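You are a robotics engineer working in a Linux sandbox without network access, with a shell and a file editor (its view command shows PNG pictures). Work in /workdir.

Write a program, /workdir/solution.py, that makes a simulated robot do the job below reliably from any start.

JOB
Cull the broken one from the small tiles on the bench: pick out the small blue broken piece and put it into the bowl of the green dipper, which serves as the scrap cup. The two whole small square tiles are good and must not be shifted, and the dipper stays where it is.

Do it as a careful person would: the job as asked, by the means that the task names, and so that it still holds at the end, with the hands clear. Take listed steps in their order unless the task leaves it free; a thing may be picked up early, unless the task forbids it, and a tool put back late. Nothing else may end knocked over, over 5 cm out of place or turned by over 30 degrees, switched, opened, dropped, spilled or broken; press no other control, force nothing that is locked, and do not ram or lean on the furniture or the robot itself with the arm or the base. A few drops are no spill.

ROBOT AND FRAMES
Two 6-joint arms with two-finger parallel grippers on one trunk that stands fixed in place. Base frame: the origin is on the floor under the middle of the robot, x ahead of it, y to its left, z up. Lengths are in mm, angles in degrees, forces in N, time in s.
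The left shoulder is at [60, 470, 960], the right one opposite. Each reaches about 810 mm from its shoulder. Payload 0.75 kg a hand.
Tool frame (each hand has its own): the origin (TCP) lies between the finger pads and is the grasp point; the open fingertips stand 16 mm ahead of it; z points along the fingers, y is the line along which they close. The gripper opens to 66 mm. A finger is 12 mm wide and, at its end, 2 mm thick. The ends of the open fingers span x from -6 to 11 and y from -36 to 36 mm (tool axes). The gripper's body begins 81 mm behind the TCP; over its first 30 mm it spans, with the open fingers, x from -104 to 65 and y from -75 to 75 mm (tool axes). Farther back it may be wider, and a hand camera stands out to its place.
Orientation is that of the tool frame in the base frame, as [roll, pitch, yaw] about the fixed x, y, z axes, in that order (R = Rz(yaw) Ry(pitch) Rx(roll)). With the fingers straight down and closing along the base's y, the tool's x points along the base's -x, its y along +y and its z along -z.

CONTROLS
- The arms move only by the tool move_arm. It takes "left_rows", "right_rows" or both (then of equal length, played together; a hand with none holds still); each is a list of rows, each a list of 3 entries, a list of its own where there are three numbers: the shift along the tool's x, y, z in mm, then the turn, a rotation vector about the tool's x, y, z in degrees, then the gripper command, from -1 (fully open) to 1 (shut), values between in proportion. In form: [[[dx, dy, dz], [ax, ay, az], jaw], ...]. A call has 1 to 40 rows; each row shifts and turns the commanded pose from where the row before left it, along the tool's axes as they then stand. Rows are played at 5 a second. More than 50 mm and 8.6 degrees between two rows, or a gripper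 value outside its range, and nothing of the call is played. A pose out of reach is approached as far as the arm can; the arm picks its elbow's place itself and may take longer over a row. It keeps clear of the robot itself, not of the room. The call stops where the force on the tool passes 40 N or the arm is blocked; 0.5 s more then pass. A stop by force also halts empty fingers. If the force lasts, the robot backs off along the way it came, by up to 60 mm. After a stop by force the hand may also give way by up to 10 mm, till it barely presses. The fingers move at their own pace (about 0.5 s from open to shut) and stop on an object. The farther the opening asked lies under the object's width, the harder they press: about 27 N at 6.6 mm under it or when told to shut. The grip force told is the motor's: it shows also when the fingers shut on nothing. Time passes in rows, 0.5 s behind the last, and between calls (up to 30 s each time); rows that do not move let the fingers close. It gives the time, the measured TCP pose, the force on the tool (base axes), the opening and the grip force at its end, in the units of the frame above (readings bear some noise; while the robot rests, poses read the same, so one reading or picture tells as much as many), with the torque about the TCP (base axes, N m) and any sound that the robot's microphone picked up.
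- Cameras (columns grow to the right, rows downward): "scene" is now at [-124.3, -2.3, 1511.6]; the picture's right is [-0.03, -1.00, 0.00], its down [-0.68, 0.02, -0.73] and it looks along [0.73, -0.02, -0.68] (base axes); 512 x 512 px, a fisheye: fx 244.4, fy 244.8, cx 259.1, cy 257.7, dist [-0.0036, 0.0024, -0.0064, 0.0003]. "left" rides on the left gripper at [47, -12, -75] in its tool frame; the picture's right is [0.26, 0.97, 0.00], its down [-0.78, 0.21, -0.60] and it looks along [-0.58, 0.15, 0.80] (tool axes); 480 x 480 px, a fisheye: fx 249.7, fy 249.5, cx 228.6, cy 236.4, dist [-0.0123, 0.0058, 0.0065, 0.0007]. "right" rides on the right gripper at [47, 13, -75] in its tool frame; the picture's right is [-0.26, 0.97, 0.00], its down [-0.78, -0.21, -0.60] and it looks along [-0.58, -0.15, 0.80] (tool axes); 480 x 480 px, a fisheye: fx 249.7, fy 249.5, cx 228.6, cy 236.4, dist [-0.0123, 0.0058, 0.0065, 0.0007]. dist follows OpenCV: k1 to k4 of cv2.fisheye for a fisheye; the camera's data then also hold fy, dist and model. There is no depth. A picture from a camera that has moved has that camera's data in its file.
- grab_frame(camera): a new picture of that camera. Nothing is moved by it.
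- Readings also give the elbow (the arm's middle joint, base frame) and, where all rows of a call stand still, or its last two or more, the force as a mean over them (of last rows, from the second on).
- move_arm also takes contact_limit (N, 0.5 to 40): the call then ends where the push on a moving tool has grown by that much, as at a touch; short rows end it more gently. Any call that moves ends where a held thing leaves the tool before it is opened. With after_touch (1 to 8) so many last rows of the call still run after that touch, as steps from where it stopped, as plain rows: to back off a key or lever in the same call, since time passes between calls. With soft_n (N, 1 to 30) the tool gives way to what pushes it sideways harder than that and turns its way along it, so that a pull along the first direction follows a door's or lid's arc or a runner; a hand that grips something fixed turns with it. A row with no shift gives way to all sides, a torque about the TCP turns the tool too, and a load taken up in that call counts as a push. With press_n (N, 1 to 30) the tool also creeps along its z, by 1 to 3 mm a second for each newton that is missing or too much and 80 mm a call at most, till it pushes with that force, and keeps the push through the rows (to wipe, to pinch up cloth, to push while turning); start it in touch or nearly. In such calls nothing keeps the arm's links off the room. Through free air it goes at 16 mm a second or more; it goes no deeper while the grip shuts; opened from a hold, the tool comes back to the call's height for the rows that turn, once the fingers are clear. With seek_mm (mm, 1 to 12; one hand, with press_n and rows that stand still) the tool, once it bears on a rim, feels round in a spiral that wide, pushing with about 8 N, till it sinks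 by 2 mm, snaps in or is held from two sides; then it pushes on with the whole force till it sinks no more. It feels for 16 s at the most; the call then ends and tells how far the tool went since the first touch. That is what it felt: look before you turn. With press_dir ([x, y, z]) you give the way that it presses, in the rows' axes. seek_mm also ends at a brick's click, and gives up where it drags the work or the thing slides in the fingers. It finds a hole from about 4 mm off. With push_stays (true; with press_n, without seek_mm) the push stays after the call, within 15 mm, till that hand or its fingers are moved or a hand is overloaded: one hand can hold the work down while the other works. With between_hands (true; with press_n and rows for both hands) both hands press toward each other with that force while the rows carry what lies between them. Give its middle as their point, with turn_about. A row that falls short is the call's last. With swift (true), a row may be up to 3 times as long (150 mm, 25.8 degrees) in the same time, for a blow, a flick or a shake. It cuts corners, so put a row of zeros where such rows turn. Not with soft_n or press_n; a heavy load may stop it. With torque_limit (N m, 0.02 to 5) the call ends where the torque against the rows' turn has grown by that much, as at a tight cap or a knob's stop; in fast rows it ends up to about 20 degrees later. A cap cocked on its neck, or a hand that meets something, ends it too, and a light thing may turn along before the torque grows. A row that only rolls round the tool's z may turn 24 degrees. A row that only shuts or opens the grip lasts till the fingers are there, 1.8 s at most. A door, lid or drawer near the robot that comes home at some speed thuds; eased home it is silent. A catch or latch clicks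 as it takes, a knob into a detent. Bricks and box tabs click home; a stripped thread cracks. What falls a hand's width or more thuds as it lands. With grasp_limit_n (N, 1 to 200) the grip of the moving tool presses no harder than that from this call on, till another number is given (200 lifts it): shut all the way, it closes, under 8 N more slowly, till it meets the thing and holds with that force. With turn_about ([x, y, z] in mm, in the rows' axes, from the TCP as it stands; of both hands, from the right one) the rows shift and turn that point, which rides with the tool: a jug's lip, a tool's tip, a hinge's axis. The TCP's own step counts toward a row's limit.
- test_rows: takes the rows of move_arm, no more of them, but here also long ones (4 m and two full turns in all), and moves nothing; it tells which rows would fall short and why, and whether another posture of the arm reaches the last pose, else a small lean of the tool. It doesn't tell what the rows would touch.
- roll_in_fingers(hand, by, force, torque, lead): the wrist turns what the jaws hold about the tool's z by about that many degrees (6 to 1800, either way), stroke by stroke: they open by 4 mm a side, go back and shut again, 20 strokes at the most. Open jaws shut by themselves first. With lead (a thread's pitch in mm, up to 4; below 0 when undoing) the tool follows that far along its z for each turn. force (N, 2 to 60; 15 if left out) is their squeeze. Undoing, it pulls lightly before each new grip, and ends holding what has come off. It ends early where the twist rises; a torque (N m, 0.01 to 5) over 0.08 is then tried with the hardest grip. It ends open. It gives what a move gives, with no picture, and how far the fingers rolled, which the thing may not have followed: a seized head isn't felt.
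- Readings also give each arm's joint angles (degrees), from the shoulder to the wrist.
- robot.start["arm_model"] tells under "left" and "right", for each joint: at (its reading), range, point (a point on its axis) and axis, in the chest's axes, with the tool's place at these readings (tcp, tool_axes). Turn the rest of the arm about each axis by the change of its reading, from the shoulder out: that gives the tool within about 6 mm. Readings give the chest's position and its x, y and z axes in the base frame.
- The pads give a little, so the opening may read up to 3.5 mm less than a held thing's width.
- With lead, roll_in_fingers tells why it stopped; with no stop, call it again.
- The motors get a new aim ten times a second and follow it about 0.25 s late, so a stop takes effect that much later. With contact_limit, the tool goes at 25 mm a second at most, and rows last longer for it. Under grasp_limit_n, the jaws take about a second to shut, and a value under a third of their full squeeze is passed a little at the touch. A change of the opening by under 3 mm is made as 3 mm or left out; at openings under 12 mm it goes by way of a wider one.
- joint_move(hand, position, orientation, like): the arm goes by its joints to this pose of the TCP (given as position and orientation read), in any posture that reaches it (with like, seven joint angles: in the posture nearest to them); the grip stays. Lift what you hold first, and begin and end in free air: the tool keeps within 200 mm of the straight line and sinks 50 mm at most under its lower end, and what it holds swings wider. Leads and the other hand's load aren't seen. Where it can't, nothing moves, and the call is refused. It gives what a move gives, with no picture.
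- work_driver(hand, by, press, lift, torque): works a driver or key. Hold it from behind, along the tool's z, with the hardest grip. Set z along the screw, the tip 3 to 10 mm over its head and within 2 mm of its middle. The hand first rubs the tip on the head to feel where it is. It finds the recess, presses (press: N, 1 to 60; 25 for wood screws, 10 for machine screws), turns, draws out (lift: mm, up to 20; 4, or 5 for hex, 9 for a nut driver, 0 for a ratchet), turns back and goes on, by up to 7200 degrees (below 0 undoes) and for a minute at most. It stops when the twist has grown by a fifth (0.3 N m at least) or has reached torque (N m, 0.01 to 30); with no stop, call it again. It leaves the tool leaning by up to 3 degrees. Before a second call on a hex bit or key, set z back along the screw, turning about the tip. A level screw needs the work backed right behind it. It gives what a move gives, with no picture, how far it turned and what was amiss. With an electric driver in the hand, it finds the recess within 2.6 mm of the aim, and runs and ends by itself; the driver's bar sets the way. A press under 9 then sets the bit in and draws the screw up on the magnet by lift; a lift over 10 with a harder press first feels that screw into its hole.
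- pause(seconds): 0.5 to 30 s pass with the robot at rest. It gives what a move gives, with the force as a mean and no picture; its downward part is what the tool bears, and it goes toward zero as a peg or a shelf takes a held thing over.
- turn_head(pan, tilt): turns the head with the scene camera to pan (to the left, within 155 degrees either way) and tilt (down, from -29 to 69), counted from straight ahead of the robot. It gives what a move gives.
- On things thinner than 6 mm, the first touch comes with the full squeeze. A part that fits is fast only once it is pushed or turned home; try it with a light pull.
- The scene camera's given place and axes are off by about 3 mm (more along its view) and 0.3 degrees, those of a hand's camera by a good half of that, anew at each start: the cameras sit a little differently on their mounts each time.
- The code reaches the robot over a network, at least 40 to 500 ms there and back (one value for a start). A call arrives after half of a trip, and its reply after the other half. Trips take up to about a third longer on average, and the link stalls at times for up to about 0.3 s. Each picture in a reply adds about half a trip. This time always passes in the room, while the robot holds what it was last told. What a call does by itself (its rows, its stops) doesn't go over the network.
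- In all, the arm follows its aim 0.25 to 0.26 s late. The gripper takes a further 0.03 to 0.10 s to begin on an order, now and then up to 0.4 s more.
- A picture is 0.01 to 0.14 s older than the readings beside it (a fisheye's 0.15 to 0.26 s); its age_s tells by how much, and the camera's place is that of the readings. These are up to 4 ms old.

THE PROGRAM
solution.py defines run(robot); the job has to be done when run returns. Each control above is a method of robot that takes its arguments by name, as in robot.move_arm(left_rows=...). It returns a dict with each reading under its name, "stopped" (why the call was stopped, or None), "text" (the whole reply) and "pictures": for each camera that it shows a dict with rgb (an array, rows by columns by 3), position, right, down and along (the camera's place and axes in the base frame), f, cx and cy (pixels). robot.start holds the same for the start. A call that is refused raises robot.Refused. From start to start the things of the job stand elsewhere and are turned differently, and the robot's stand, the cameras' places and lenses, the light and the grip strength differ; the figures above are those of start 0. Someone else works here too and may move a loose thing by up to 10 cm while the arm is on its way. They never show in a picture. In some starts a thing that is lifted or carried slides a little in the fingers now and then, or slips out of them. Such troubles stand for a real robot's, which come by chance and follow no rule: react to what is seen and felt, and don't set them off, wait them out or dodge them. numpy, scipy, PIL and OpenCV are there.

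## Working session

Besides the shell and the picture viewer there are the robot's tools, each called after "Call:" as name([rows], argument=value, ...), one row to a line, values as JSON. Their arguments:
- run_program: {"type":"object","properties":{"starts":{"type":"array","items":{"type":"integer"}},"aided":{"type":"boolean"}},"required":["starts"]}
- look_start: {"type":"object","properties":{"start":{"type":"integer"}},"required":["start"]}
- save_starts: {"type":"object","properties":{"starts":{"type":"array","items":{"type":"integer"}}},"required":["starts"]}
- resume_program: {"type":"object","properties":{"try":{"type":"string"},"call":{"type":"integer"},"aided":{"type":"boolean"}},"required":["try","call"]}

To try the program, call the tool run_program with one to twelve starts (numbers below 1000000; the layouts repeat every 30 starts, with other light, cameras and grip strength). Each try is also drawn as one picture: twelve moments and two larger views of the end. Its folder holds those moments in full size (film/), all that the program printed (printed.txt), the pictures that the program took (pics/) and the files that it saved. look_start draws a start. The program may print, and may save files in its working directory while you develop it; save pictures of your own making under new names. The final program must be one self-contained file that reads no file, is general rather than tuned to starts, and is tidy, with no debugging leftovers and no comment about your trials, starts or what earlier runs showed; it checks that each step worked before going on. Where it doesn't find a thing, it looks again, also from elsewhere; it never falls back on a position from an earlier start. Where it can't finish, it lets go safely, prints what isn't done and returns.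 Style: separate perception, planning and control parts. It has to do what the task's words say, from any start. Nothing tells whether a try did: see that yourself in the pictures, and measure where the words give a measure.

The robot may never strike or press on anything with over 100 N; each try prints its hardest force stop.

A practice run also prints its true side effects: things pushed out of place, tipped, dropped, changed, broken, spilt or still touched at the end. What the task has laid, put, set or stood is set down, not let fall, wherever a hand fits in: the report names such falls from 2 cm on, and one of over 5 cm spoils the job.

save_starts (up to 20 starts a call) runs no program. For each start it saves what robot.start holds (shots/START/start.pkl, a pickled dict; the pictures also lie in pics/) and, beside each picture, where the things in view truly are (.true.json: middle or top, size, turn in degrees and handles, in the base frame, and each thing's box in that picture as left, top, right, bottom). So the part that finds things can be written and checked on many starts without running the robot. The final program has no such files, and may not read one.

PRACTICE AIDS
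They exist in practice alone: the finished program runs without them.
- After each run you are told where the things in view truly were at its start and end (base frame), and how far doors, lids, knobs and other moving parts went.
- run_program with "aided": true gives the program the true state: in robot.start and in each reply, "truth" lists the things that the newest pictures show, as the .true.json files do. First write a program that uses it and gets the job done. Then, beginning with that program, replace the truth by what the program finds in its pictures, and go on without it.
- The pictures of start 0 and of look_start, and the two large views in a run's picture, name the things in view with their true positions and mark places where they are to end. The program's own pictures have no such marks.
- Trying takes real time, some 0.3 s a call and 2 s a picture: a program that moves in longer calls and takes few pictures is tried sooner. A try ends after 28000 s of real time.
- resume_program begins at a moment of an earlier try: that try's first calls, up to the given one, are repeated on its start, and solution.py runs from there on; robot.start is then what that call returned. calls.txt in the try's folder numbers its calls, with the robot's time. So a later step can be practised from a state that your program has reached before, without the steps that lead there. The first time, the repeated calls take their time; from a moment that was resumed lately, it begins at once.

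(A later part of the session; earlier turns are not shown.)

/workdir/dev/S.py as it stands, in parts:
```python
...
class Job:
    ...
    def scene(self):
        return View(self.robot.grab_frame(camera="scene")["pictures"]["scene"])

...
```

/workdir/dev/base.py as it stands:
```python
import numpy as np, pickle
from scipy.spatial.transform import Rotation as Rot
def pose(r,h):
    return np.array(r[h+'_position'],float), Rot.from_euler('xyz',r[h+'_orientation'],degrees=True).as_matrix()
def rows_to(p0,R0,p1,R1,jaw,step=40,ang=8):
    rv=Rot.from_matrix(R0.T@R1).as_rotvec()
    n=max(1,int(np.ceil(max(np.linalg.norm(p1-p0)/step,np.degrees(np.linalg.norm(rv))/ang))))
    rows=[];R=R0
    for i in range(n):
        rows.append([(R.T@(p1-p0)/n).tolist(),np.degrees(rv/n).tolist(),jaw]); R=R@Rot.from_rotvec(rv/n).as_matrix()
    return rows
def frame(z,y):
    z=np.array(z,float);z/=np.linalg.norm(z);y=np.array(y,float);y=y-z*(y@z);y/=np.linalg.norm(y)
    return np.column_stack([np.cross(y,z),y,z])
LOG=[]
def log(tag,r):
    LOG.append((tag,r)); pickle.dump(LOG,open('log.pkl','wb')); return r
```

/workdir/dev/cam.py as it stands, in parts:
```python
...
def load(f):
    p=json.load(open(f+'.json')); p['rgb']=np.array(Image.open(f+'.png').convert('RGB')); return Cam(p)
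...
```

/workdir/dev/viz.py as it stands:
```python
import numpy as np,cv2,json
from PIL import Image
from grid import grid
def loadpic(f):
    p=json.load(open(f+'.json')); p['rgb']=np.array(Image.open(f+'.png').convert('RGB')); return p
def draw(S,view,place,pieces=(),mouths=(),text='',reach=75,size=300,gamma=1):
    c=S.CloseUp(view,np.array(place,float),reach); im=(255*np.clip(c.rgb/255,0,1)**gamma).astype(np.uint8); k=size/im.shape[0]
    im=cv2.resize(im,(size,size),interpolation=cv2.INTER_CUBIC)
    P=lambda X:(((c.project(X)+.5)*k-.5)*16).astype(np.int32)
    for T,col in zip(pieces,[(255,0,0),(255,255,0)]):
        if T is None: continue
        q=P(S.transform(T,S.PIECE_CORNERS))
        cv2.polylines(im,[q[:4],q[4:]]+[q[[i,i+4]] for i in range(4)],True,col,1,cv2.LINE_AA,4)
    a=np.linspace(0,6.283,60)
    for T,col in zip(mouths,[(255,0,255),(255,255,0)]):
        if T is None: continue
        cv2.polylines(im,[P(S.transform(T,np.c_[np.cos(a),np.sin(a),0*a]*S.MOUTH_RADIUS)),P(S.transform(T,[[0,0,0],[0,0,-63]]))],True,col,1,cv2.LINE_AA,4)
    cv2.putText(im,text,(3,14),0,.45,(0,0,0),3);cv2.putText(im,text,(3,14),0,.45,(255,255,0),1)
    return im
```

```bash
cd /workdir/dev; cat p1_perc.py
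```

```text
# ----------------------------------------------------------------------------------
# Perception
# ----------------------------------------------------------------------------------

class View:
    """One fisheye picture, colour balanced, with the pose of its camera."""

    def __init__(self, picture, tool=None, opening=FULL_OPENING):
        self.tool, self.opening = tool, opening
        self.pose = make_pose(axes_from(picture["along"], picture["right"]), picture["position"])
        self.origin = self.pose[:3, 3]
        self.focal = np.array([picture["f"], picture.get("fy", picture["f"])])
        self.centre = np.array([picture["cx"], picture["cy"]])
        self.lens = np.r_[np.asarray(picture.get("dist", np.zeros(4)))[::-1], 1.0]
        self.rgb = self._balanced(np.asarray(picture["rgb"], np.float32))

    @staticmethod
    def _balanced(rgb):
        """Take out the colour cast: the commonest tint among the bright, greyish pixels."""
        pixels = cv2.blur(rgb, (3, 3))[::5, ::5].reshape(-1, 3)
        high, low = pixels.max(1), pixels.min(1)
        grey = pixels[(high - low < 0.3 * high) & (high > 110) & (high < 245)]
        if len(grey) < 50:
            return rgb
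        tints = grey / grey.mean(1, keepdims=True)
        apart = np.linalg.norm(tints[::len(tints) // 200 + 1, None] - tints, axis=2)
        commonest = (np.exp(-(apart / 0.015) ** 2) @ grey.mean(1) ** 4).argmax()
        cast = np.median(tints[apart[commonest] < 0.02], axis=0)
        clipped = np.clip((rgb.min(2, keepdims=True) - 215) / 35, 0, 1)
        return (rgb / cast * (1 - clipped) + rgb * clipped).astype(np.float32)

    def project(self, points):
        q = (np.asarray(points, float) - self.origin) @ self.pose[:3, :3]
        radius = np.hypot(q[..., 0], q[..., 1]) + 1e-9
        theta = np.arctan2(radius, q[..., 2])
        bent = theta * np.polyval(self.lens, theta ** 2)
        return q[..., :2] * (bent / radius)[..., None] * self.focal + self.centre

    def ray(self, pixels):
        m = (np.asarray(pixels, float) - self.centre) / self.focal
        bent = np.linalg.norm(m, axis=-1, keepdims=True) + 1e-9
        theta = bent
        for _ in range(6):
            theta = bent / np.polyval(self.lens, theta ** 2)
        return np.concatenate([m * np.sin(theta) / bent, np.cos(theta)], -1) @ self.pose[:3, :3].T

    def at_height(self, pixels, z):
        ray = self.ray(pixels)
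        return self.origin + ray * (z - self.origin[2]) / np.minimum(ray[..., 2:], -1e-3)

    def hides(self, points):
        """Which points lie outside the picture or behind the fingers of the camera's hand."""
        pixels = self.project(points)
        size = np.array(self.rgb.shape[1::-1])
        hidden = ((pixels < 3) | (pixels > size - 4)).any(1)
        hidden |= np.linalg.norm(pixels - self.centre, axis=1) > 1.08 * self.focal[0]
        if self.tool is not None:
            sight = np.linspace(self.origin, points, 40)[10:-1]
            x, y, z = np.moveaxis(transform(np.linalg.inv(self.tool), sight), -1, 0)
            half_width, thickness = finger_section(FINGER_TIP - z)
            out = np.abs(y) - self.opening / 2
            hidden |= ((z < FINGER_TIP + 2) & (np.abs(x - PAD_X) < half_width + 3)
                       & (out > -1) & (out < thickness + 3)).any(0)
        return hidden


class CloseUp:
    """A distortion-free crop of a view around a point, at a fixed scale there."""

    SCALE = 2.0  # pixels per mm

    def __init__(self, view, target, reach):
        self.origin = view.origin
        self.axes = axes_from(target - view.origin, view.pose[:3, 0])
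        self.focal = self.SCALE * np.linalg.norm(target - view.origin)
        self.middle = int(reach * self.SCALE)
        steps = np.arange(2 * self.middle + 1)
        source = view.project(self.origin + self.ray(np.stack(np.meshgrid(steps, steps), -1)))
        source = source.astype(np.float32)
        rgb = cv2.remap(view.rgb, source[..., 0], source[..., 1], cv2.INTER_LINEAR)
        self.rgb = cv2.GaussianBlur(rgb, (0, 0), 0.8)

    def project(self, points):
        q = (points - self.origin) @ self.axes
        return q[..., :2] / np.maximum(q[..., 2:], 1.0) * self.focal + self.middle

    def ray(self, pixels):
        m = (np.asarray(pixels, float) - self.middle) / self.focal
        return unit(np.concatenate([m, np.ones_like(m[..., :1])], -1)) @ self.axes.T

    def sample(self, pixels):
        pixels = pixels.astype(np.float32)
        return cv2.remap(self.rgb, pixels[..., 0], pixels[..., 1], cv2.INTER_LINEAR)


def blueness(rgb):
    red, green, blue = np.moveaxis(rgb, -1, 0)
    return (blue - red - 2 * np.maximum(green - blue, 0)) / (blue + 60)


def greenness(rgb):
    red, green, blue = np.moveaxis(rgb, -1, 0)
    return (green - np.maximum(red, blue)) / (green + 25)


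def blobs(mask, gap):
    """The pixels (column, row) of each patch of the mask; gaps this wide are bridged."""
    joined = cv2.dilate(mask.astype(np.uint8), np.ones((gap, gap), np.uint8))
    count, labels = cv2.connectedComponents(joined)
    found = [np.argwhere(mask & (labels == i))[:, ::-1] for i in range(1, count)]
    return sorted(found, key=len, reverse=True)


def over_bench(point):
    return 340 < point[0] < 690 and -480 < point[1] < 300


def spot_piece(view, near=None, within=np.inf):
    """Roughly where the piece lies: the biggest blue patch of about its size."""
    height = BENCH_Z + 35 if near is None else near[2]
    blue = blueness(cv2.GaussianBlur(view.rgb, (0, 0), 0.7))
    best, best_score = None, 0.0
    for pixels in blobs(blue > 0.07, 3):
        place = view.at_height(pixels.mean(0), height)
        if not over_bench(place) or (near is not None and np.linalg.norm(place - near) > within):
            continue
        pixel_size = np.linalg.norm(place - view.origin) / view.focal[0]
        score = blue[pixels[:, 1], pixels[:, 0]].sum() * pixel_size ** 2
        if 200 < len(pixels) * pixel_size ** 2 < 5000 and score > best_score:
            best, best_score = place, score
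    return best


def resting_poses(place):
    """The ways the piece can rest around a place: on either face or on a side."""
    return [make_pose(turn(UP * yaw) @ axes_from(-down, AHEAD + LEFT).T, place)
            for down in PIECE_NORMALS for yaw in np.arange(8) * np.pi / 4]


@dataclass
class Doubt:
    """How far a guessed pose may be off: shifts and turns along these axes."""
    shift: tuple
    degrees: tuple
    axes: np.ndarray

    def apply(self, pose, x):
        return nudged(pose, self.axes @ (x[:3] * self.shift),
                      self.axes @ np.radians(x[3:] * self.degrees))


@dataclass
class Sighting:
    pose: np.ndarray
    quality: float


class PieceFitter:
    """Fits the piece's prism to a close-up: first to its blue, then to its edges."""

    DIRECTIONS = np.array([(np.cos(a), np.sin(a)) for a in np.arange(32) * np.pi / 16])
    STEP = 0.5  # pixels between samples across an edge

    def __init__(self, view, place):
        self.view = view
        self.crop = CloseUp(view, place, 75)
        self.threshold = 0.08
        self.blue = self._blue_patch()
        if self.blue is not None:
            vivid = np.percentile(blueness(self.crop.rgb[self.blue[:, 1], self.blue[:, 0]]), 90)
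            self.threshold = max(0.08, 0.35 * vivid)
            self.blue = self._blue_patch()
        if self.blue is not None:
            self.extent = np.percentile(self.blue @ self.DIRECTIONS.T, 99.5, axis=0)

    def _blue_patch(self):
        patches = [p for p in blobs(blueness(self.crop.rgb) > self.threshold, 9) if len(p) > 100]
        return max(patches, key=self._prominence, default=None)

    def _prominence(self, pixels):
        off = np.linalg.norm(pixels.mean(0) - self.crop.middle) / CloseUp.SCALE
        return len(pixels) / (1 + (off / 35) ** 2)

    def fit(self, guesses, doubt):
        """The best fit that starts from one of the guessed poses, or None."""
        if self.blue is None:
            return None
        rough = sorted((self._fit_blue(guess, doubt) for guess in guesses), key=lambda fit: fit[0])
        starts = [(guess, x) for _, guess, x in rough[:8]]
        if len(guesses) == 1:
            starts.append((guesses[0], np.zeros(6)))
        _, quality, guess, x = max((self._fit_edges(guess, doubt, x) for guess, x in starts),
                                   key=lambda fit: fit[0])
        # A thin side face is easily taken for a wider one: try the neighbouring fits too.
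        steps = np.vstack([np.zeros(6), 1.2 * np.eye(6)[3:], -1.2 * np.eye(6)[3:]])
        _, quality, guess, x = max((self._fit_edges(guess, doubt, x + step) for step in steps),
                                   key=lambda fit: fit[0])
        return Sighting(doubt.apply(guess, x), quality)

    def _spare(self, pose):
        """By how many pixels the prism reaches beyond the blue, in each direction."""
        corners = self.crop.project(transform(pose, PIECE_CORNERS))
        return (corners @ self.DIRECTIONS.T).max(0) - self.extent

    def _fit_blue(self, guess, doubt):
        def residuals(x):
            spare = self._spare(doubt.apply(guess, x))
            return np.r_[np.where(spare < 0, spare / 2, 0.6 * np.log1p(np.abs(spare) / 4)), x]

        result = least_squares(residuals, np.zeros(6), method="lm", max_nfev=70)
        return result.cost, guess, result.x

    def _visible_edges(self, pose):
        """Points on the edges in sight, their directions, and how much each one counts."""
        eye = transform(np.linalg.inv(pose), self.crop.origin)
        facing = (PIECE_NORMALS @ eye - PIECE_FACE_DISTANCES) / np.linalg.norm(eye)
        corners = self.crop.project(transform(pose, PIECE_CORNERS))
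        samples = []
        for a, b, *faces in PIECE_EDGES:
            low, high = np.sort(facing[faces])
            # The far edge of a face that is seen at a graze cannot be told from the near one.
            if high < 0.1:
                continue
            count = int(np.linalg.norm(corners[a] - corners[b]) / 6)
            side = PIECE_CORNERS[b] - PIECE_CORNERS[a]
            samples += [(*(PIECE_CORNERS[a] + side * (i + 0.5) / count), *unit(side), low < 0.1)
                        for i in range(count)]
        samples = np.array(samples)
        shown = ~self.view.hides(transform(pose, samples[:, :3]))
        return samples[shown, :3], samples[shown, 3:6], samples[shown, 6] > 0

    def _edge_strength(self, pose, points, along, outline, reach):
        """How well each offset across the edges looks like an edge of the piece."""
        pixels = self.crop.project(transform(pose, points))
        tangent = unit(self.crop.project(transform(pose, points + along)) - pixels)
        normal = tangent[:, ::-1] * (1, -1)
        normal *= np.sign(((pixels - self.crop.project(pose[:3, 3])) * normal).sum(1, keepdims=True))
        offsets = np.arange(-reach - 5, reach + 5.1, self.STEP)
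        line = pixels[:, None] + normal[:, None] * offsets[:, None]
        colour = np.mean([self.crop.sample(line + tangent[:, None] * s) for s in (-4, -2, 0, 2, 4)], 0)
        tone = np.log(colour + 30)
        change = tone[:, 13:-7] - tone[:, 7:-13] - 0.22 * (tone[:, 20:] - tone[:, :-20])
        shade = change.mean(2, keepdims=True)
        strength = np.sqrt(shade[..., 0] ** 2 + 2 * ((change - shade) ** 2).sum(2))
        peak = strength >= cv2.dilate(strength, np.ones((1, 9), np.uint8))
        # The piece is blue or grey, never warm or green, and nothing beside it is blue.
        blue = blueness(colour)
        own = np.clip(1 + (blue + 0.08) / 0.15, 0.05, 1)
        foreign = np.clip(1 - (blue - self.threshold) / 0.1, 0.2, 1)
        likely = np.minimum(own[:, :-20], own[:, 3:-17]) * np.where(outline[:, None], foreign[:, 20:], own[:, 20:])
        return pixels, normal, offsets[10:-10], peak * likely * strength / (strength + 0.04)

    def _fit_edges(self, guess, doubt, x):
        """Score, share of the outline matched, guess and parameters of the nearest fit."""
        for reach in (10, 7, 5, 3, 3):
            pose = doubt.apply(guess, x)
            points, along, outline = self._visible_edges(pose)
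            if len(points) < 8:
                return -np.inf, 0.0, guess, x
            pixels, normal, offsets, strength = self._edge_strength(pose, points, along, outline, reach)
            best = (strength * np.exp(-(offsets / reach) ** 2)).argmax(1)
            weight = strength[np.arange(len(best)), best]
            edge = pixels + normal * offsets[best, None]

            def misses(x):
                seen = self.crop.project(transform(doubt.apply(guess, x), points))
                return ((seen - edge) * normal).sum(1)

            def residuals(x):
                miss = misses(x)
                robust = np.sign(miss) * np.sqrt(np.log1p((miss * 3 / reach) ** 2))
                overflow = np.minimum(self._spare(doubt.apply(guess, x)) + 3, 0)
                return np.r_[1.5 * weight * robust, overflow / 2, x]

            x = least_squares(residuals, x, method="lm", max_nfev=28).x
        match = weight * np.exp(-(misses(x) / 1.5) ** 2)
        overflow = np.maximum(-self._spare(doubt.apply(guess, x)) - 3, 0).mean()
        score = (match - np.where(outline, 0.3, 0.2)).sum() - 10 * overflow - 0.5 * x @ x
        quality = (match[outline] > 0.3).sum() / max(outline.sum(), 15) - 0.2 * overflow
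        return score, quality, guess, x


def find_resting_piece(view, place):
    """The pose of the piece that rests near a place, any way up."""
    fitter = PieceFitter(view, place)
    if fitter.blue is None:
        return None
    ray = fitter.crop.ray(fitter.blue.mean(0))
    place = view.origin + ray * np.linalg.norm(place - view.origin)
    return fitter.fit(resting_poses(place), Doubt((15, 15, 15), (3, 3, 20), np.eye(3)))


def track_piece(view, guess, shift, degrees):
    """The pose of the piece, known to within about so many mm and degrees in its own axes."""
    doubt = Doubt(np.ones(3) * shift, np.ones(3) * degrees, guess[:3, :3])
    return PieceFitter(view, guess[:3, 3]).fit([guess], doubt)


def track_resting_piece(view, piece):
    """The pose of the piece that rests about so; it is level but for the camera's error."""
    down = piece[:3, :3] @ PIECE_NORMALS[(PIECE_NORMALS @ piece[2, :3]).argmin()]
    level = nudged(piece, rotation=turn_onto(down, -UP))
    return PieceFitter(view, piece[:3, 3]).fit([level], Doubt((6, 6, 6), (2.5, 2.5, 4), np.eye(3)))


def track_held_piece(view, held):
    """The pose of the piece in the camera's own hand, where it can only slide between the pads."""
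    guess = view.tool @ held
    return PieceFitter(view, guess[:3, 3]).fit([guess], Doubt((4, 1.5, 4), (1, 5, 1), view.tool[:3, :3]))


def spot_bowl(view):
    """Roughly how the bowl stands, from the dipper's outline; it leans to its handle."""
    green = greenness(cv2.GaussianBlur(view.rgb, (0, 0), 0.7)) > 0.07
    for pixels in blobs(green, 3)[:5]:
        mask = np.zeros(green.shape, np.uint8)
        mask[pixels[:, 1], pixels[:, 0]] = 1
        mask = cv2.morphologyEx(mask, cv2.MORPH_CLOSE, np.ones((5, 5), np.uint8))
        outline = max(cv2.findContours(mask, cv2.RETR_EXTERNAL, cv2.CHAIN_APPROX_NONE)[0], key=len)
        depth = cv2.distanceTransform(cv2.fillPoly(mask, [outline], 1), cv2.DIST_L2, 5)
        core = np.argwhere(depth > 0.8 * depth.max())[:, ::-1].mean(0)
        belly = view.at_height(core, BENCH_Z + BELLY_HEIGHT)
        radius = depth.max() * np.linalg.norm(belly - view.origin) / view.focal[0]
        if not over_bench(belly) or not 0.55 < radius / BOWL_RADIUS < 1.4:
            continue
        spread = view.at_height(pixels, BENCH_Z + 25) - belly
        handle = spread[np.linalg.norm(spread[:, :2], axis=1) > BOWL_RADIUS + 35]
        toward = unit(handle.mean(0) * (1, 1, 0)) if len(handle) > 5 else np.zeros(3)
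        axis = unit(UP + toward * np.tan(USUAL_BOWL_TILT))
        return make_pose(axes_from(axis, AHEAD), belly + axis * BELLY_DEPTH)
    return None


def find_mouth(view, guess, degrees):
    """The pose of the bowl's mouth, from the border of the deep green inside it."""
    crop = CloseUp(view, guess[:3, 3], 85)
    inside = greenness(crop.rgb) > 0.36
    patches = [p for p in blobs(inside, 3) if len(p) > 500]
    if not patches:
        return None
    pixels = np.vstack(patches).astype(np.int32)
    hull = cv2.fillConvexPoly(np.zeros(inside.shape, np.uint8), cv2.convexHull(pixels), 1)
    border = cv2.findContours(hull, cv2.RETR_EXTERNAL, cv2.CHAIN_APPROX_NONE)[0][0][::2, 0]
    near = cv2.dilate(inside.astype(np.uint8), np.ones((3, 3), np.uint8))
    lip = cv2.dilate(crop.rgb.max(2), np.ones((7, 7), np.uint8)) > 1.15 * crop.rgb.max(2)
    border = border[(near > 0)[border[:, 1], border[:, 0]] & lip[border[:, 1], border[:, 0]]]
    if len(border) < 40:
        return None
    rays = crop.ray(border)
    doubt = Doubt((25, 25, 25), (degrees, degrees, 1), guess[:3, :3])

    def misses(x):
        pose = doubt.apply(guess, x)
        along = ((pose[:3, 3] - crop.origin) @ pose[:3, 2]) / (rays @ pose[:3, 2])
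        radial = crop.origin + rays * along[:, None] - pose[:3, 3]
        rim = pose[:3, 3] + MOUTH_RADIUS * unit(radial)
        tangent = unit(crop.project(rim + np.cross(pose[:3, 2], unit(radial))) - crop.project(rim))
        return ((border - crop.project(rim)) * tangent[:, ::-1] * (1, -1)).sum(1)

    def residuals(x, tolerance):
        miss = misses(x)
        return np.r_[0.5 * np.sign(miss) * np.sqrt(np.log1p((miss / tolerance) ** 2)), x]

    start = crop.origin + crop.ray(pixels.mean(0)) * crop.focal / CloseUp.SCALE
    x = np.r_[(start - guess[:3, 3]) @ guess[:3, :3] / doubt.shift, 0, 0, 0]
    for tolerance in (6, 2.5, 1):
        x = least_squares(residuals, x, args=(tolerance,), method="lm").x
    pose = doubt.apply(guess, x)
    seen = (rays[np.abs(misses(x)) < 1.5] - unit(pose[:3, 3] - crop.origin)) @ crop.axes
    sectors = np.unique((np.arctan2(seen[:, 1], seen[:, 0]) // (np.pi / 12)))
    return Sighting(pose, len(sectors) / 24)


def blue_in_bowl(view, bowl):
    """The area of blue, in square mm, that is seen through the bowl's mouth."""
    crop = CloseUp(view, bowl[:3, 3], 60)
    mouth = np.zeros(crop.rgb.shape[:2], np.uint8)
    cv2.fillConvexPoly(mouth, crop.project(transform(bowl, RIM)).astype(np.int32), 1)
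    return (blueness(crop.rgb)[mouth > 0] > 0.06).sum() / CloseUp.SCALE ** 2
```

```bash
cd /workdir/dev; cat p2_plan.py
```

```text
# ----------------------------------------------------------------------------------
# Planning
# ----------------------------------------------------------------------------------

LOOKING_Z = 975.0
HANDOVER_Z = 995.0
TRAVEL_Z = 1040.0
PICK_OPENING = 60.0
TAKE_OPENING = 52.0
RELEASE_PLAY = 7.0
TIP_CLEARANCE = 5.0
FLOOR_GAP = 5.0


class Kinematics:
    """Tells how comfortably an arm, elbow up, reaches a pose of its tool."""

    def __init__(self, model, chest):
        shoulder, elbow, wrist = np.array(model["point"])[[1, 3, 5]]
        self.shoulder = shoulder + chest
        self.side = np.sign(shoulder[1])
        self.upper = np.linalg.norm(elbow - shoulder)
        self.fore = np.linalg.norm(wrist - elbow)
        self.hand = np.linalg.norm(model["tcp"] - wrist)

    def _to_wrist(self, tool):
        return tool[:3, 3] - self.hand * tool[:3, 2] - self.shoulder

    def posture(self, tool):
        """Reach to spare in mm, and the wrist's twist, bend and roll in degrees."""
        to_wrist = self._to_wrist(tool)
        span = np.linalg.norm(to_wrist)
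        across = unit(np.cross(UP, to_wrist))
        cosine = (span ** 2 + self.fore ** 2 - self.upper ** 2) / (2 * span * self.fore)
        forearm = turn(across * np.arccos(np.clip(cosine, -1, 1))) @ unit(to_wrist)
        hinge = unit(np.cross(forearm, tool[:3, 2]))
        twist = np.arctan2(np.cross(across, hinge) @ forearm, across @ hinge)
        roll = np.arctan2(np.cross(hinge, tool[:3, 1]) @ tool[:3, 2], hinge @ tool[:3, 1])
        bend = angle_between(forearm, tool[:3, 2])
        return (self.upper + self.fore - span, *np.degrees([twist, bend, roll]))

    def margins(self, tool, spare_wanted):
        """How far the pose is from each of the arm's limits."""
        spare, twist, bend, roll = self.posture(tool)
        return np.array([spare - spare_wanted, 75 - abs(twist), bend - 22, 118 - bend, 160 - abs(roll)])

    def strain(self, tool, spare_wanted=25):
        """Zero for a pose well within reach, growing with what it lacks."""
        return np.maximum(-self.margins(tool, spare_wanted), 0).sum()

    def within_reach(self, tool):
        """The pose, drawn towards the shoulder if the arm would be at full stretch."""
        to_wrist = self._to_wrist(tool)
        excess = np.linalg.norm(to_wrist) - (self.upper + self.fore - 9)
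        return nudged(tool, -unit(to_wrist) * max(excess, 0))

    def turning_points(self, start, goal):
        """Poses on the way that keep the wrist from rolling through its end stop."""
        first, last = self.posture(start)[3], self.posture(goal)[3]
        if abs(last - first) < 120:
            return []
        z = unit(start[:3, 2] + goal[:3, 2])
        middle = make_pose(axes_from(z, start[:3, 0]), (start[:3, 3] + goal[:3, 3]) / 2)
        roll = np.radians((first + last) / 2 - self.posture(middle)[3])
        return [nudged(middle, rotation=z * roll)]

    def outward(self, place):
        """The level direction from the shoulder to a place."""
        return unit((place - self.shoulder) * (1, 1, 0))

    def parking_pose(self):
        return make_pose(axes_from(-UP, -AHEAD), (280, 270 * self.side, 1140))


@dataclass
class Grip:
    """A tool pose in the piece's frame, and whether it takes the faces or the edges."""
    pose: np.ndarray
    by_faces: bool

    def width(self):
        return np.ptp(PIECE_CORNERS @ PIECE_NORMALS[0 if self.by_faces else 2])

    def seated(self, held):
        """The piece's pose in the tool frame once the pads have squared and centred it."""
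        normal = held[:3, :3] @ PIECE_NORMALS[0 if self.by_faces else 2]
        held = nudged(held, rotation=turn_onto(normal, LEFT * np.sign(normal[1])))
        across = transform(held, PIECE_CORNERS)[:, 1]
        return nudged(held, -LEFT * (across.min() + across.max()) / 2)


def backed_off(tool, gap):
    return nudged(tool, -gap * tool[:3, 2])


def raised_to(tool, z):
    return nudged(tool, UP * max(z - tool[2, 3], 0))


def finger_points(opening):
    """Points along the edges of both fingers, in the tool frame."""
    back = np.arange(0, 72, 3.0)
    half_width, thickness = finger_section(back)
    return np.vstack([np.column_stack([PAD_X + edge * half_width,
                                       side * (opening / 2 + outer * thickness),
                                       FINGER_TIP - back])
                      for side in (-1, 1) for edge in (-1, 1) for outer in (0, 1)])


def edge_grip(face, camera_side, lean, slant):
    """Across the long side and the blunt corner, the fingertips just short of the far face."""
    z = np.array([-np.sin(lean), 0, -face * np.cos(lean)])
    rotation = turn(AHEAD * face * slant) @ axes_from(z, AHEAD * camera_side)
    pose = make_pose(rotation, (10.0, 4.2, 0) - rotation @ (PAD_X, 0, FINGER_TIP - 6))
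    lowest = (transform(pose, finger_points(PICK_OPENING))[:, 2] * face).min()
    return Grip(nudged(pose, UP * face * (TIP_CLEARANCE - PIECE_THICKNESS / 2 - lowest)), False)


def face_grip(camera_side, heading=np.radians(14)):
    """On both faces, from the wide end, the fingertips just short of the centre of mass."""
    z = np.array([np.cos(heading), np.sin(heading), 0])
    rotation = axes_from(z, np.cross(UP, z) * camera_side)
    return Grip(make_pose(rotation, (0, 1, 0) - rotation @ (PAD_X, 0, FINGER_TIP + 5)), True)


def plan_viewpoint(kinematics, place):
    """A tool pose from which the hand's camera looks down on a place."""
    options = []
    for lean in np.radians(np.arange(15, 56, 5)):
        z = kinematics.outward(place) * np.sin(lean) - UP * np.cos(lean)
        tool = make_pose(axes_from(z, LEFT * kinematics.side), place + z * (LOOKING_Z - place[2]) / z[2])
        options.append((kinematics.strain(tool) + 10 * lean, tool))
    return min(options, key=lambda option: option[0])[1]


def plan_pick(kinematics, piece):
    """The cost and the grip for lifting the piece by its edges."""
    face = np.sign(piece[2, 2])
    options = []
    for camera_side in (-1, 1):
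        for lean in np.radians(np.arange(-40, 41, 5)):
            # The slant keeps the hand's wide body off the things behind the piece.
            grip = edge_grip(face, camera_side, lean, np.radians(5) * piece[0, 1])
            tool = piece @ grip.pose
            strain = kinematics.strain(tool) + kinematics.strain(backed_off(tool, 45))
            roll = abs(kinematics.posture(tool)[3])
            options.append((3 * strain + abs(np.degrees(lean) - 15) + roll / 10, grip))
    return min(options, key=lambda option: option[0])


def room_for_fingers(rim, opening):
    """How far each point of the rim (in the tool frame) is from the outside of the fingers."""
    half_width, thickness = finger_section(np.maximum(FINGER_TIP - rim[:, 2], 0))
    beyond = np.column_stack([np.abs(rim[:, 0] - PAD_X) - half_width,
                              np.abs(rim[:, 1]) - opening / 2 - thickness, rim[:, 2] - FINGER_TIP])
    return np.linalg.norm(np.maximum(beyond, 0), axis=1) + np.minimum(beyond[:, :2].max(1), 0)


def room_for_corners(corners, way):
    """How far each corner (in the bowl's frame) passes inside the rim on its way in."""
    crossing = (corners - corners[:, 2:] * way / way[2])[:, :2]
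    slant = unit(crossing) @ way[:2] / way[2]
    return (MOUTH_RADIUS - np.linalg.norm(crossing, axis=1)) / np.hypot(1, slant)


def floor_gap(points):
    """How far each point (in the bowl's frame) is from the floor and the lower wall."""
    section = np.column_stack([np.hypot(points[:, 0], points[:, 1]), points[:, 2]])
    inward = unit(np.diff(BOWL_INSIDE, axis=0))[:, ::-1] * (1, -1)
    gap = ((section[:, None] - BOWL_INSIDE[1:]) * inward).sum(2).min(1)
    return np.maximum(gap, points[:, 2] + 25)


@dataclass
class Lowering:
    """Where the tool lets go, the straight way there, the piece's depth and the room left."""
    tool: np.ndarray
    way: np.ndarray
    depth: float
    room: float
    cost: float = 0.0

    def short_of(self, gap):
        return nudged(self.tool, -gap * self.way)


def plan_lowering(kinematics, bowl, held, width, rotation=None, way=None):
    """A deep and roomy place in the bowl, or None; the tool's axes and way may be given."""
    corners = transform(held, PIECE_CORNERS)
    to_bowl, outward = np.linalg.inv(bowl), kinematics.outward(bowl[:3, 3])
    free = rotation is None

    # x: the piece's place in the bowl, the room, the tool's lean and roll, the way's lean.
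    def lowering(x):
        axes, along = rotation, way
        if free:
            axes = axes_from(np.array([x[4], x[5], -60]), -outward) @ turn(UP * x[6] / 60)
            along = axes @ unit([x[7], x[8], 60])
        tool = make_pose(axes, transform(bowl, x[:3]) - axes @ held[:3, 3])
        return Lowering(tool, along, -bowl[2, :3] @ x[:3], x[3])

    def margins(x):
        plan = lowering(x)
        inside = to_bowl @ plan.tool
        placed = transform(inside, corners)
        rim = transform(np.linalg.inv(inside), RIM)
        passing = np.vstack([rim + gap * plan.way @ plan.tool[:3, :3] for gap in (0, 25)])
        values = [room_for_fingers(passing, width + RELEASE_PLAY) - plan.room,
                  room_for_corners(placed, plan.way @ bowl[:3, :3]) - plan.room,
                  floor_gap(placed) - FLOOR_GAP]
        if free:
            values += [kinematics.margins(plan.short_of(gap), 22) for gap in (0, 80)]
        return np.concatenate(values)

    def cost(x):
        value = bowl[2, :3] @ x[:3] - 8 * x[3] + 0.32 * x[3] ** 2
        if free:
            value += ((x[4:6] - 12 * outward[:2]) ** 2).sum() / 250 + x[6] ** 2 / 6000 + x[7:] @ x[7:] / 100
            # The camera has to see into the mouth all the way.
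            value += 60 * max(angle_between(transform(to_bowl @ lowering(x).tool, CAMERA), UP) - 0.7, 0) ** 2
        return value

    starts = [np.r_[0, 0, -20, 2, 25 * outward[:2], roll, 0, 0] for roll in (-150, -80, 0, 80, 150)]
    bounds = [(-20, 20), (-20, 20), (-45, 10), (1, 13), (-90, 90), (-90, 90), (-180, 180), (-25, 25), (-25, 25)]
    if not free:
        starts, bounds = [(0, 0, -10, 2), (0, 0, -25, 2)], bounds[:4]
    found = [minimize(cost, x, method="SLSQP", bounds=bounds, constraints={"type": "ineq", "fun": margins},
                      options={"maxiter": 50, "ftol": 0.01, "eps": 0.02}).x for x in starts]
    x = min(found, key=lambda x: cost(x) - 20 * min(margins(x).min(), 0))
    return replace(lowering(x), cost=cost(x)) if margins(x).min() > -2 else None


def plan_handover(giver, taker, held, x, bowl):
    """The giving tool's pose and the taking grip, or None if the taker cannot reach the bowl."""
    options = []
    for grip in (face_grip(-1), face_grip(1)):
        lowering = plan_lowering(taker, bowl, np.linalg.inv(grip.pose), grip.width())
        if lowering is None:
            continue
        for y, slope, pitch in itertools.product(np.arange(-60, 61, 15), np.radians([30, 35, 40, 45]),
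                                                 np.radians([-7, 0, 7, 14, 21])):
            along = turn(-LEFT * pitch) @ (0, -taker.side * np.cos(slope), -np.sin(slope))
            below = turn(-LEFT * pitch) @ (0, taker.side * np.sin(slope), -np.cos(slope))
            piece = make_pose(axes_from(below * np.sign(held[2, 2]), along), (x, y, HANDOVER_Z))
            giving, taking = piece @ np.linalg.inv(held), piece @ grip.pose
            strain = giver.strain(giving, 45) + taker.strain(taking, 55) + taker.strain(backed_off(taking, 80))
            cost = (lowering.cost + strain + 30 * abs(slope - np.radians(40)) + 20 * abs(pitch)
                    + 0.05 * y * taker.side + 0.3 * max(abs(taker.posture(taking)[3]) - 140, 0))
            options.append((cost, giving, grip))
    return min(options, key=lambda option: option[0])[1:] if options else None
```

```bash
cd /workdir/dev; cat p3_ctrl.py; cat shim.py
```

```text
# ----------------------------------------------------------------------------------
# Control
# ----------------------------------------------------------------------------------

ATTEMPTS = 10


class Setback(Exception):
    """A step did not work; the job is taken up again from how things stand."""


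def require(condition, complaint):
    if not condition:
        raise Setback(complaint)


def sure(sighting, quality=0.5):
    return sighting is not None and sighting.quality >= quality


class Arm:
    """One arm: remembers what it was told, reads where it got to."""

    def __init__(self, robot, name):
        self.robot, self.name = robot, name
        self.kinematics = Kinematics(robot.start["arm_model"][name], robot.start["chest position"])
        self._read(robot.start)
        self.mount = np.linalg.inv(self.pose) @ View(robot.start["pictures"][name]).pose
        self.aim = self.pose.copy()
        self.jaw = -1.0
        self.grip = None
        self.held = None  # the piece's pose in the tool frame

    def _read(self, reply):
        angles = reply[self.name + "_orientation"]
        self.pose = make_pose(Rotation.from_euler("xyz", angles, degrees=True).as_matrix(),
                              reply[self.name + "_position"])
        self.opening = reply[self.name + "_width"]

    def _play(self, rows):
        for first in range(0, len(rows), 40):
            reply = self.robot.move_arm(**{self.name + "_rows": rows[first:first + 40]})
            self._read(reply)
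            if reply["stopped"] or "out of reach" in reply["text"] or distance(self.aim, self.pose) > 40 and len(rows) <= first + 40:
                self.aim = self.pose.copy()
            require(not reply["stopped"], f"the {self.name} arm was stopped: {reply['stopped']}")

    def _still(self, count):
        return [[[0, 0, 0], [0, 0, 0], self.jaw]] * count

    def move(self, *goals, pace=30.0):
        """Go through these poses in straight lines, at most pace mm a row, and come to rest."""
        rows = []
        for goal in goals:
            for stop in self.kinematics.turning_points(self.aim, goal) + [goal]:
                start, swing = self.aim, turn_between(self.aim, stop)
                count = max(distance(start, stop) / pace, np.degrees(np.linalg.norm(swing)) / 8)
                share = np.linspace(0, 1, int(np.ceil(1.25 * count)) + 2)[1:]
                for s in share - 0.25 * np.sin(2 * np.pi * share) / (2 * np.pi):
                    pose = self.kinematics.within_reach(nudged(start, (stop - start)[:3, 3] * s, swing * s))
                    step = np.linalg.inv(self.aim) @ pose
                    turned = Rotation.from_matrix(step[:3, :3]).as_rotvec(degrees=True)
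                    rows.append([step[:3, 3].tolist(), turned.tolist(), self.jaw])
                    self.aim = pose
        self._play(rows + self._still(1))

    def creep(self, goal, pace=10.0, tolerance=1.5, tries=4):
        """Go to a nearby pose slowly, allowing for the way the soft joints trail their aim."""
        for _ in range(tries):
            if distance(self.pose, goal) < tolerance:
                break
            self.move(nudged(self.aim, (goal - self.pose)[:3, 3], turn_between(self.pose, goal)), pace=pace)

    def set_opening(self, opening):
        self.jaw = float(np.clip(1 - 2 * opening / FULL_OPENING, -1, 1))
        self._play(self._still(3))

    def take(self, grip, piece):
        """Shut the fingers on the piece, which stands at this pose."""
        held = np.linalg.inv(self.pose) @ piece
        self.set_opening(0)
        self.grip, self.held = grip, grip.seated(held)

    def holds(self):
        return self.grip is not None and -5 < self.opening - self.grip.width() < 3

    def let_go(self, opening):
        self.grip = self.held = None
        self.set_opening(opening)

    def look(self):
        view = View(self.robot.grab_frame(camera=self.name)["pictures"][self.name], opening=self.opening)
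        self.pose = view.tool = view.pose @ np.linalg.inv(self.mount)
        return view

    def park(self):
        parking = self.kinematics.parking_pose()
        if distance(self.pose, parking) > 30:
            self.move(raised_to(self.aim, TRAVEL_Z), parking, pace=38)


class Job:
    """The steps of the job, each of which checks its own result."""

    def __init__(self, robot):
        self.robot = robot
        self.arms = [Arm(robot, "right"), Arm(robot, "left")]
        self.bowl = None
        self.rest = None  # the pose from which the piece was last lifted

    def other(self, arm):
        return self.arms[arm is self.arms[0]]

    def scene(self):
        return View(self.robot.grab_frame(camera="scene")["pictures"]["scene"])

    def survey(self):
        for arm in self.arms:
            arm.park()
        self.robot.turn_head(pan=0, tilt=45)
        view = self.scene()
        self.bowl = spot_bowl(view)
        return spot_piece(view)

    def close_in(self, arm, piece, grip, gaps, track, tolerance):
        """Bring the open fingers round the piece step by step, looking after each step."""
        def goal(gap):
            tool = piece @ grip.pose
            if np.linalg.norm(turn_between(tool, arm.pose)) < np.radians(3):
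                tool[:3, :3] = arm.pose[:3, :3]
            return backed_off(tool, gap)

        for gap in gaps:
            for _ in range(4):
                arm.creep(goal(gap))
                seen = track(arm.look(), piece)
                require(sure(seen), "the piece is no longer seen where it was")
                piece = seen.pose
                miss = transform(np.linalg.inv(goal(gap)), arm.pose[:3, 3])
                print('      gap', gap, 'miss', miss.round(1))  # DEV
                if (np.abs(miss) < np.add(tolerance, (gap / 12, gap / 12, gap / 4))).all():
                    break
            else:
                raise Setback(f"the {arm.name} hand could not be lined up with the piece")
        return piece

    def pick(self, place):
        arm = self.arms[0]
        viewpoint = plan_viewpoint(arm.kinematics, place)
        arm.move(raised_to(backed_off(viewpoint, 40), TRAVEL_Z), viewpoint)
        seen = find_resting_piece(arm.look(), place)
        require(sure(seen), "the piece was not found from near by")
        _, grip = plan_pick(arm.kinematics, seen.pose)
        arm.set_opening(PICK_OPENING)
        self.rest = self.close_in(arm, seen.pose, grip, (45, 22, 0), track_resting_piece, (3.5, 3.5, 2.5))
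        arm.take(grip, self.rest)
        require(arm.holds(), "the fingers did not shut on the piece's edges")
        arm.move(nudged(arm.aim, (-10, 0, 75)), pace=25)
        require(arm.holds(), "the piece slipped out as it was lifted")
        return arm

    def hand_over(self, giver):
        taker = self.other(giver)
        giving, grip = plan_handover(giver.kinematics, taker.kinematics, giver.held, self.rest[0, 3] - 5, self.bowl)
        giver.move(nudged(giving, UP * 15), pace=20)
        giver.creep(giving, tolerance=6)
        piece = giver.pose @ giver.held
        above = piece[:3, 2] * np.sign(piece[2, 2])
        viewpoint = nudged(backed_off(piece @ grip.pose, 85), above * 40)
        taker.move(raised_to(backed_off(viewpoint, 60), 1140), viewpoint)
        seen = track_piece(taker.look(), piece, 12, 6)
        require(sure(seen), "the taking hand does not see the piece")
        taker.set_opening(TAKE_OPENING)
        piece = self.close_in(taker, seen.pose, grip, (60, 30, 0),
                              lambda view, piece: track_piece(view, piece, 5, 3), (3.5, 3, 3.5))
        taker.take(grip, piece)
        require(taker.holds(), "the taking fingers did not shut on the piece's faces")
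        giver.let_go(FULL_OPENING)
        giver.move(backed_off(giver.aim, 70), pace=20)
        giver.park()
        return taker

    def look_at_bowl(self, arm, degrees):
        view = arm.look()
        mouth = find_mouth(view, self.bowl, degrees)
        require(sure(mouth, 0.3), "the bowl's mouth is not seen where it was")
        self.bowl = mouth.pose
        if arm.grip is not None:
            seen = track_held_piece(view, arm.held)
            if sure(seen, 0.4):
                arm.held = np.linalg.inv(arm.pose) @ seen.pose
        return view

    def set_down(self, arm):
        width = arm.grip.width()
        plan = plan_lowering(arm.kinematics, self.bowl, arm.held, width)
        arm.move(raised_to(arm.aim, 1020), raised_to(plan.short_of(100), 1020), pace=20)
        self.look_at_bowl(arm, 10)
        plan = plan_lowering(arm.kinematics, self.bowl, arm.held, width)
        print('      plan', plan.depth, plan.room, arm.kinematics.posture(plan.tool))  # DEV
        arm.move(plan.short_of(90), pace=20)
        for gap in (70, 45, 20, 0):
            for _ in range(3):
                arm.creep(plan.short_of(gap), tries=3)
                self.look_at_bowl(arm, 3)
                plan = plan_lowering(arm.kinematics, self.bowl, arm.held, width, arm.pose[:3, :3], plan.way)
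                miss = arm.pose[:3, 3] - plan.short_of(gap)[:3, 3]
                print('      gap', gap, 'miss', (miss @ arm.pose[:3, :3]).round(1), round(plan.depth, 1), round(plan.room, 1))  # DEV
                if np.linalg.norm(np.cross(miss, plan.way)) < 3.5 or gap == 0:
                    break
        arm.let_go(width + RELEASE_PLAY)
        self.look_at_bowl(arm, 3)
        arm.move(nudged(arm.aim, -85 * plan.way), pace=15)
        arm.set_opening(FULL_OPENING)
        view = self.look_at_bowl(arm, 5)
        print('blue', blue_in_bowl(view, self.bowl))
        arm.park()

    def run(self):
        place = self.survey()
        print('survey', place, self.bowl[:3, 3], self.bowl[:3, 2])  # DEV
        self.set_down(self.hand_over(self.pick(place)))
        self.scene()


def run(robot):
    Job(robot).run()


# ---- development shim ----
import pickle as _pk, traceback as _tb
from PIL import Image as _Im
_LOG=[]; _IMS=[]; _N=[0]; _FITS=[]
def _draw(view,place,pieces=(),mouths=(),text='',reach=75,size=300):
    c=CloseUp(view,np.array(place,float),reach); im=(255*np.clip(c.rgb/255,0,1)**.85).astype(np.uint8); k=size/im.shape[0]
    im=cv2.resize(im,(size,size),interpolation=cv2.INTER_CUBIC)
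    P=lambda X:(((c.project(X)+.5)*k-.5)*16).astype(np.int32)
    for T,col in zip(pieces,[(255,0,0),(255,255,0)]):
        if T is None: continue
        q=P(transform(T,PIECE_CORNERS))
        cv2.polylines(im,[q[:4],q[4:]]+[q[[i,i+4]] for i in range(4)],True,col,1,cv2.LINE_AA,4)
    a=np.linspace(0,6.283,60)
    for T,col in zip(mouths,[(255,0,255),(255,255,0)]):
        if T is None: continue
        cv2.polylines(im,[P(transform(T,np.c_[np.cos(a),np.sin(a),0*a]*MOUTH_RADIUS)),P(transform(T,[[0,0,0],[0,0,-63]]))],True,col,1,cv2.LINE_AA,4)
    cv2.putText(im,text,(3,14),0,.45,(0,0,0),3);cv2.putText(im,text,(3,14),0,.45,(255,255,0),1)
    return im
def _wrap(name,kind):
    f=globals()[name]
    def g(view,guess,*a,**k):
        r=f(view,guess,*a,**k); g0=guess
        if name=='track_held_piece': guess=view.tool@guess
        pl=guess if guess.ndim==1 else guess[:3,3]
        T=None if r is None else r.pose; q=-1 if r is None else r.quality
        _FITS.append((name,view.tag,g0,a,T,q))
        print(f'   [{view.tag}] {name} q={q:.2f}',None if T is None else (T[:3,3].round(1),(T[:3,3]-pl).round(1)),'' if T is None or guess.ndim==1 else np.degrees(turn_between(guess,T)).round(1))
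        _IMS.append(_draw(view,pl if T is None else T[:3,3],**{kind:[T]},text=f'{view.tag} {name[:10]} {q:.2f}',reach=55 if kind=='pieces' else 70))
        return r
    globals()[name]=g
_wrap('find_resting_piece','pieces');_wrap('track_resting_piece','pieces');_wrap('track_held_piece','pieces');_wrap('track_piece','pieces');_wrap('find_mouth','mouths')
_vi=View.__init__
def _vinit(s,p,*a,**k): _vi(s,p,*a,**k); s.tag=p.get('tag','?')
View.__init__=_vinit
class _Spy:
    def __init__(s,r): s._r=r; s.start=r.start; s.Refused=r.Refused
    def __getattr__(s,n):
        f=getattr(s._r,n)
        def g(**k):
            r=f(**k); _N[0]+=1
            for c,p in r.get('pictures',{}).items(): p['tag']=f'{_N[0]}{c[0]}'
            _LOG.append((n,k,r))
            if n=='move_arm':
                for h in('left','right'):
                    if h+'_rows' in k: print(f' {_N[0]} t={r["clock"]} {h} n={len(k[h+"_rows"])}',r[h+'_position'],'F',r[h+'_force'],'w',r[h+'_width'],r[h+'_finger_force'],'q',np.round(r[h+'_joint angles']).astype(int)[[0,1,3,4,5,6]],r['stopped'] or '',[l for l in r['text'].split('\n') if 'reach' in l or 'clear' in l] or '',{a:b for a,b in r.items() if 'sound' in a or 'heard' in a} or '')
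            return r
        return g
_run=run
def run(robot):
    try: _run(_Spy(robot))
    except Exception: print(_tb.format_exc()); raise
    finally:
        _pk.dump((robot.start,_LOG,_FITS),open('log.pkl','wb'))
        if _IMS:
            ims=_IMS+[np.zeros_like(_IMS[0])]*(-len(_IMS)%6)
            _Im.fromarray(np.vstack([np.hstack(ims[i:i+6]) for i in range(0,len(ims),6)])).save('fits.png')
```

```bash
cd /workdir; ls runs | tail -5; ls runs/007_start0; cat dev/replay.py dev/t12.py; ls shots | head -50 | tr '\n' ' '; python3 - <<'E'
import json,glob
f=sorted(glob.glob('/workdir/shots/0/pics/*scene.true.json'))[0]
d=json.load(open(f))
for t in (d if isinstance(d,list) else d.get('things',d)):
    s=json.dumps(t)
    if any(k in s for k in('dipper','piece','tile')): print(s[:600])
E
```

```text
004_start20
005_start20
006_start20
007_start0
007_start20
calls.txt
film
film.png
fits.png
log.pkl
pics
printed.txt
solution.py
import S,pickle,numpy as np,sys,time
from base import pose
from viz import draw,grid
np.set_printoptions(suppress=True,precision=1,linewidth=200)
def views(run):
    st,L,F=pickle.load(open(f'{run}/log.pkl','rb')); last=st; V={}
    M={h:np.linalg.inv(S.make_pose(*pose(st,h)[::-1]))@S.View(st['pictures'][h]).pose for h in('left','right')}
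    def mk(p,c,w):
        v=S.View(p,opening=w); v.tool=v.pose@np.linalg.inv(M[c]); return v
    for i,(n,k,r) in enumerate(L):
        if n=='grab_frame':
            for c,p in r['pictures'].items():
                if c=='scene': V[p['tag']]=lambda p=p:S.View(p)
                else: V[p['tag']]=lambda p=p,c=c,w=last[c+'_width']:mk(p,c,w)
        elif 'left_position' in r: last=r
    return V,F
from replay import *
ims=[]
for run in sys.argv[1:]:
    V,F=views('../runs/'+run); cur=None
    for name,tag,guess,a,T,q in F:
        if name!='track_held_piece': continue
        v=V[tag](); t=time.time()
        if cur is None: cur=guess; print(cur[:3,3])
        r=S.track_held_piece(v,cur); H=np.linalg.inv(v.tool)@r.pose
        print(run,tag,H[:3,3],np.degrees(S.turn_between(cur,H)),round(r.quality,2),round(time.time()-t,1))
        ims.append(draw(S,v,r.pose[:3,3],[r.pose],text=run[3:]+' '+tag,reach=45,size=260,gamma=.8))
grid(ims,7,'../v.png')
0 1 10 11 12 13 14 15 16 17 18 19 2 20 21 22 23 24 25 26 27 28 29 3 4 5 6 7 8 9 {"name": "broken tile piece", "centre": [503.0, -133.0, 891.0], "size": [65.0, 46.0, 18.0], "yaw": -90.0, "tilt": 0, "foot_top_z": [882.0, 900.0], "box": [281, 259, 299, 271]}
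{"name": "green dipper", "centre": [552.0, 17.0, 871.0], "size": [191.0, 92.0, 66.0], "yaw": -95.0, "tilt": 21, "foot_top_z": [804.0, 938.0], "box": [225, 242, 268, 268]}
{"name": "small diamond tile", "centre": [500.0, -130.0, 874.0], "size": [100.0, 100.0, 16.0], "yaw": -90.0, "tilt": 0, "foot_top_z": [866.0, 882.0], "box": [276, 256, 304, 280]}
{"name": "small flower tile", "centre": [500.0, -130.0, 858.0], "size": [100.0, 100.0, 16.0], "yaw": -90.0, "tilt": 0, "foot_top_z": [850.0, 866.0], "box": [275, 273, 304, 283]}
```

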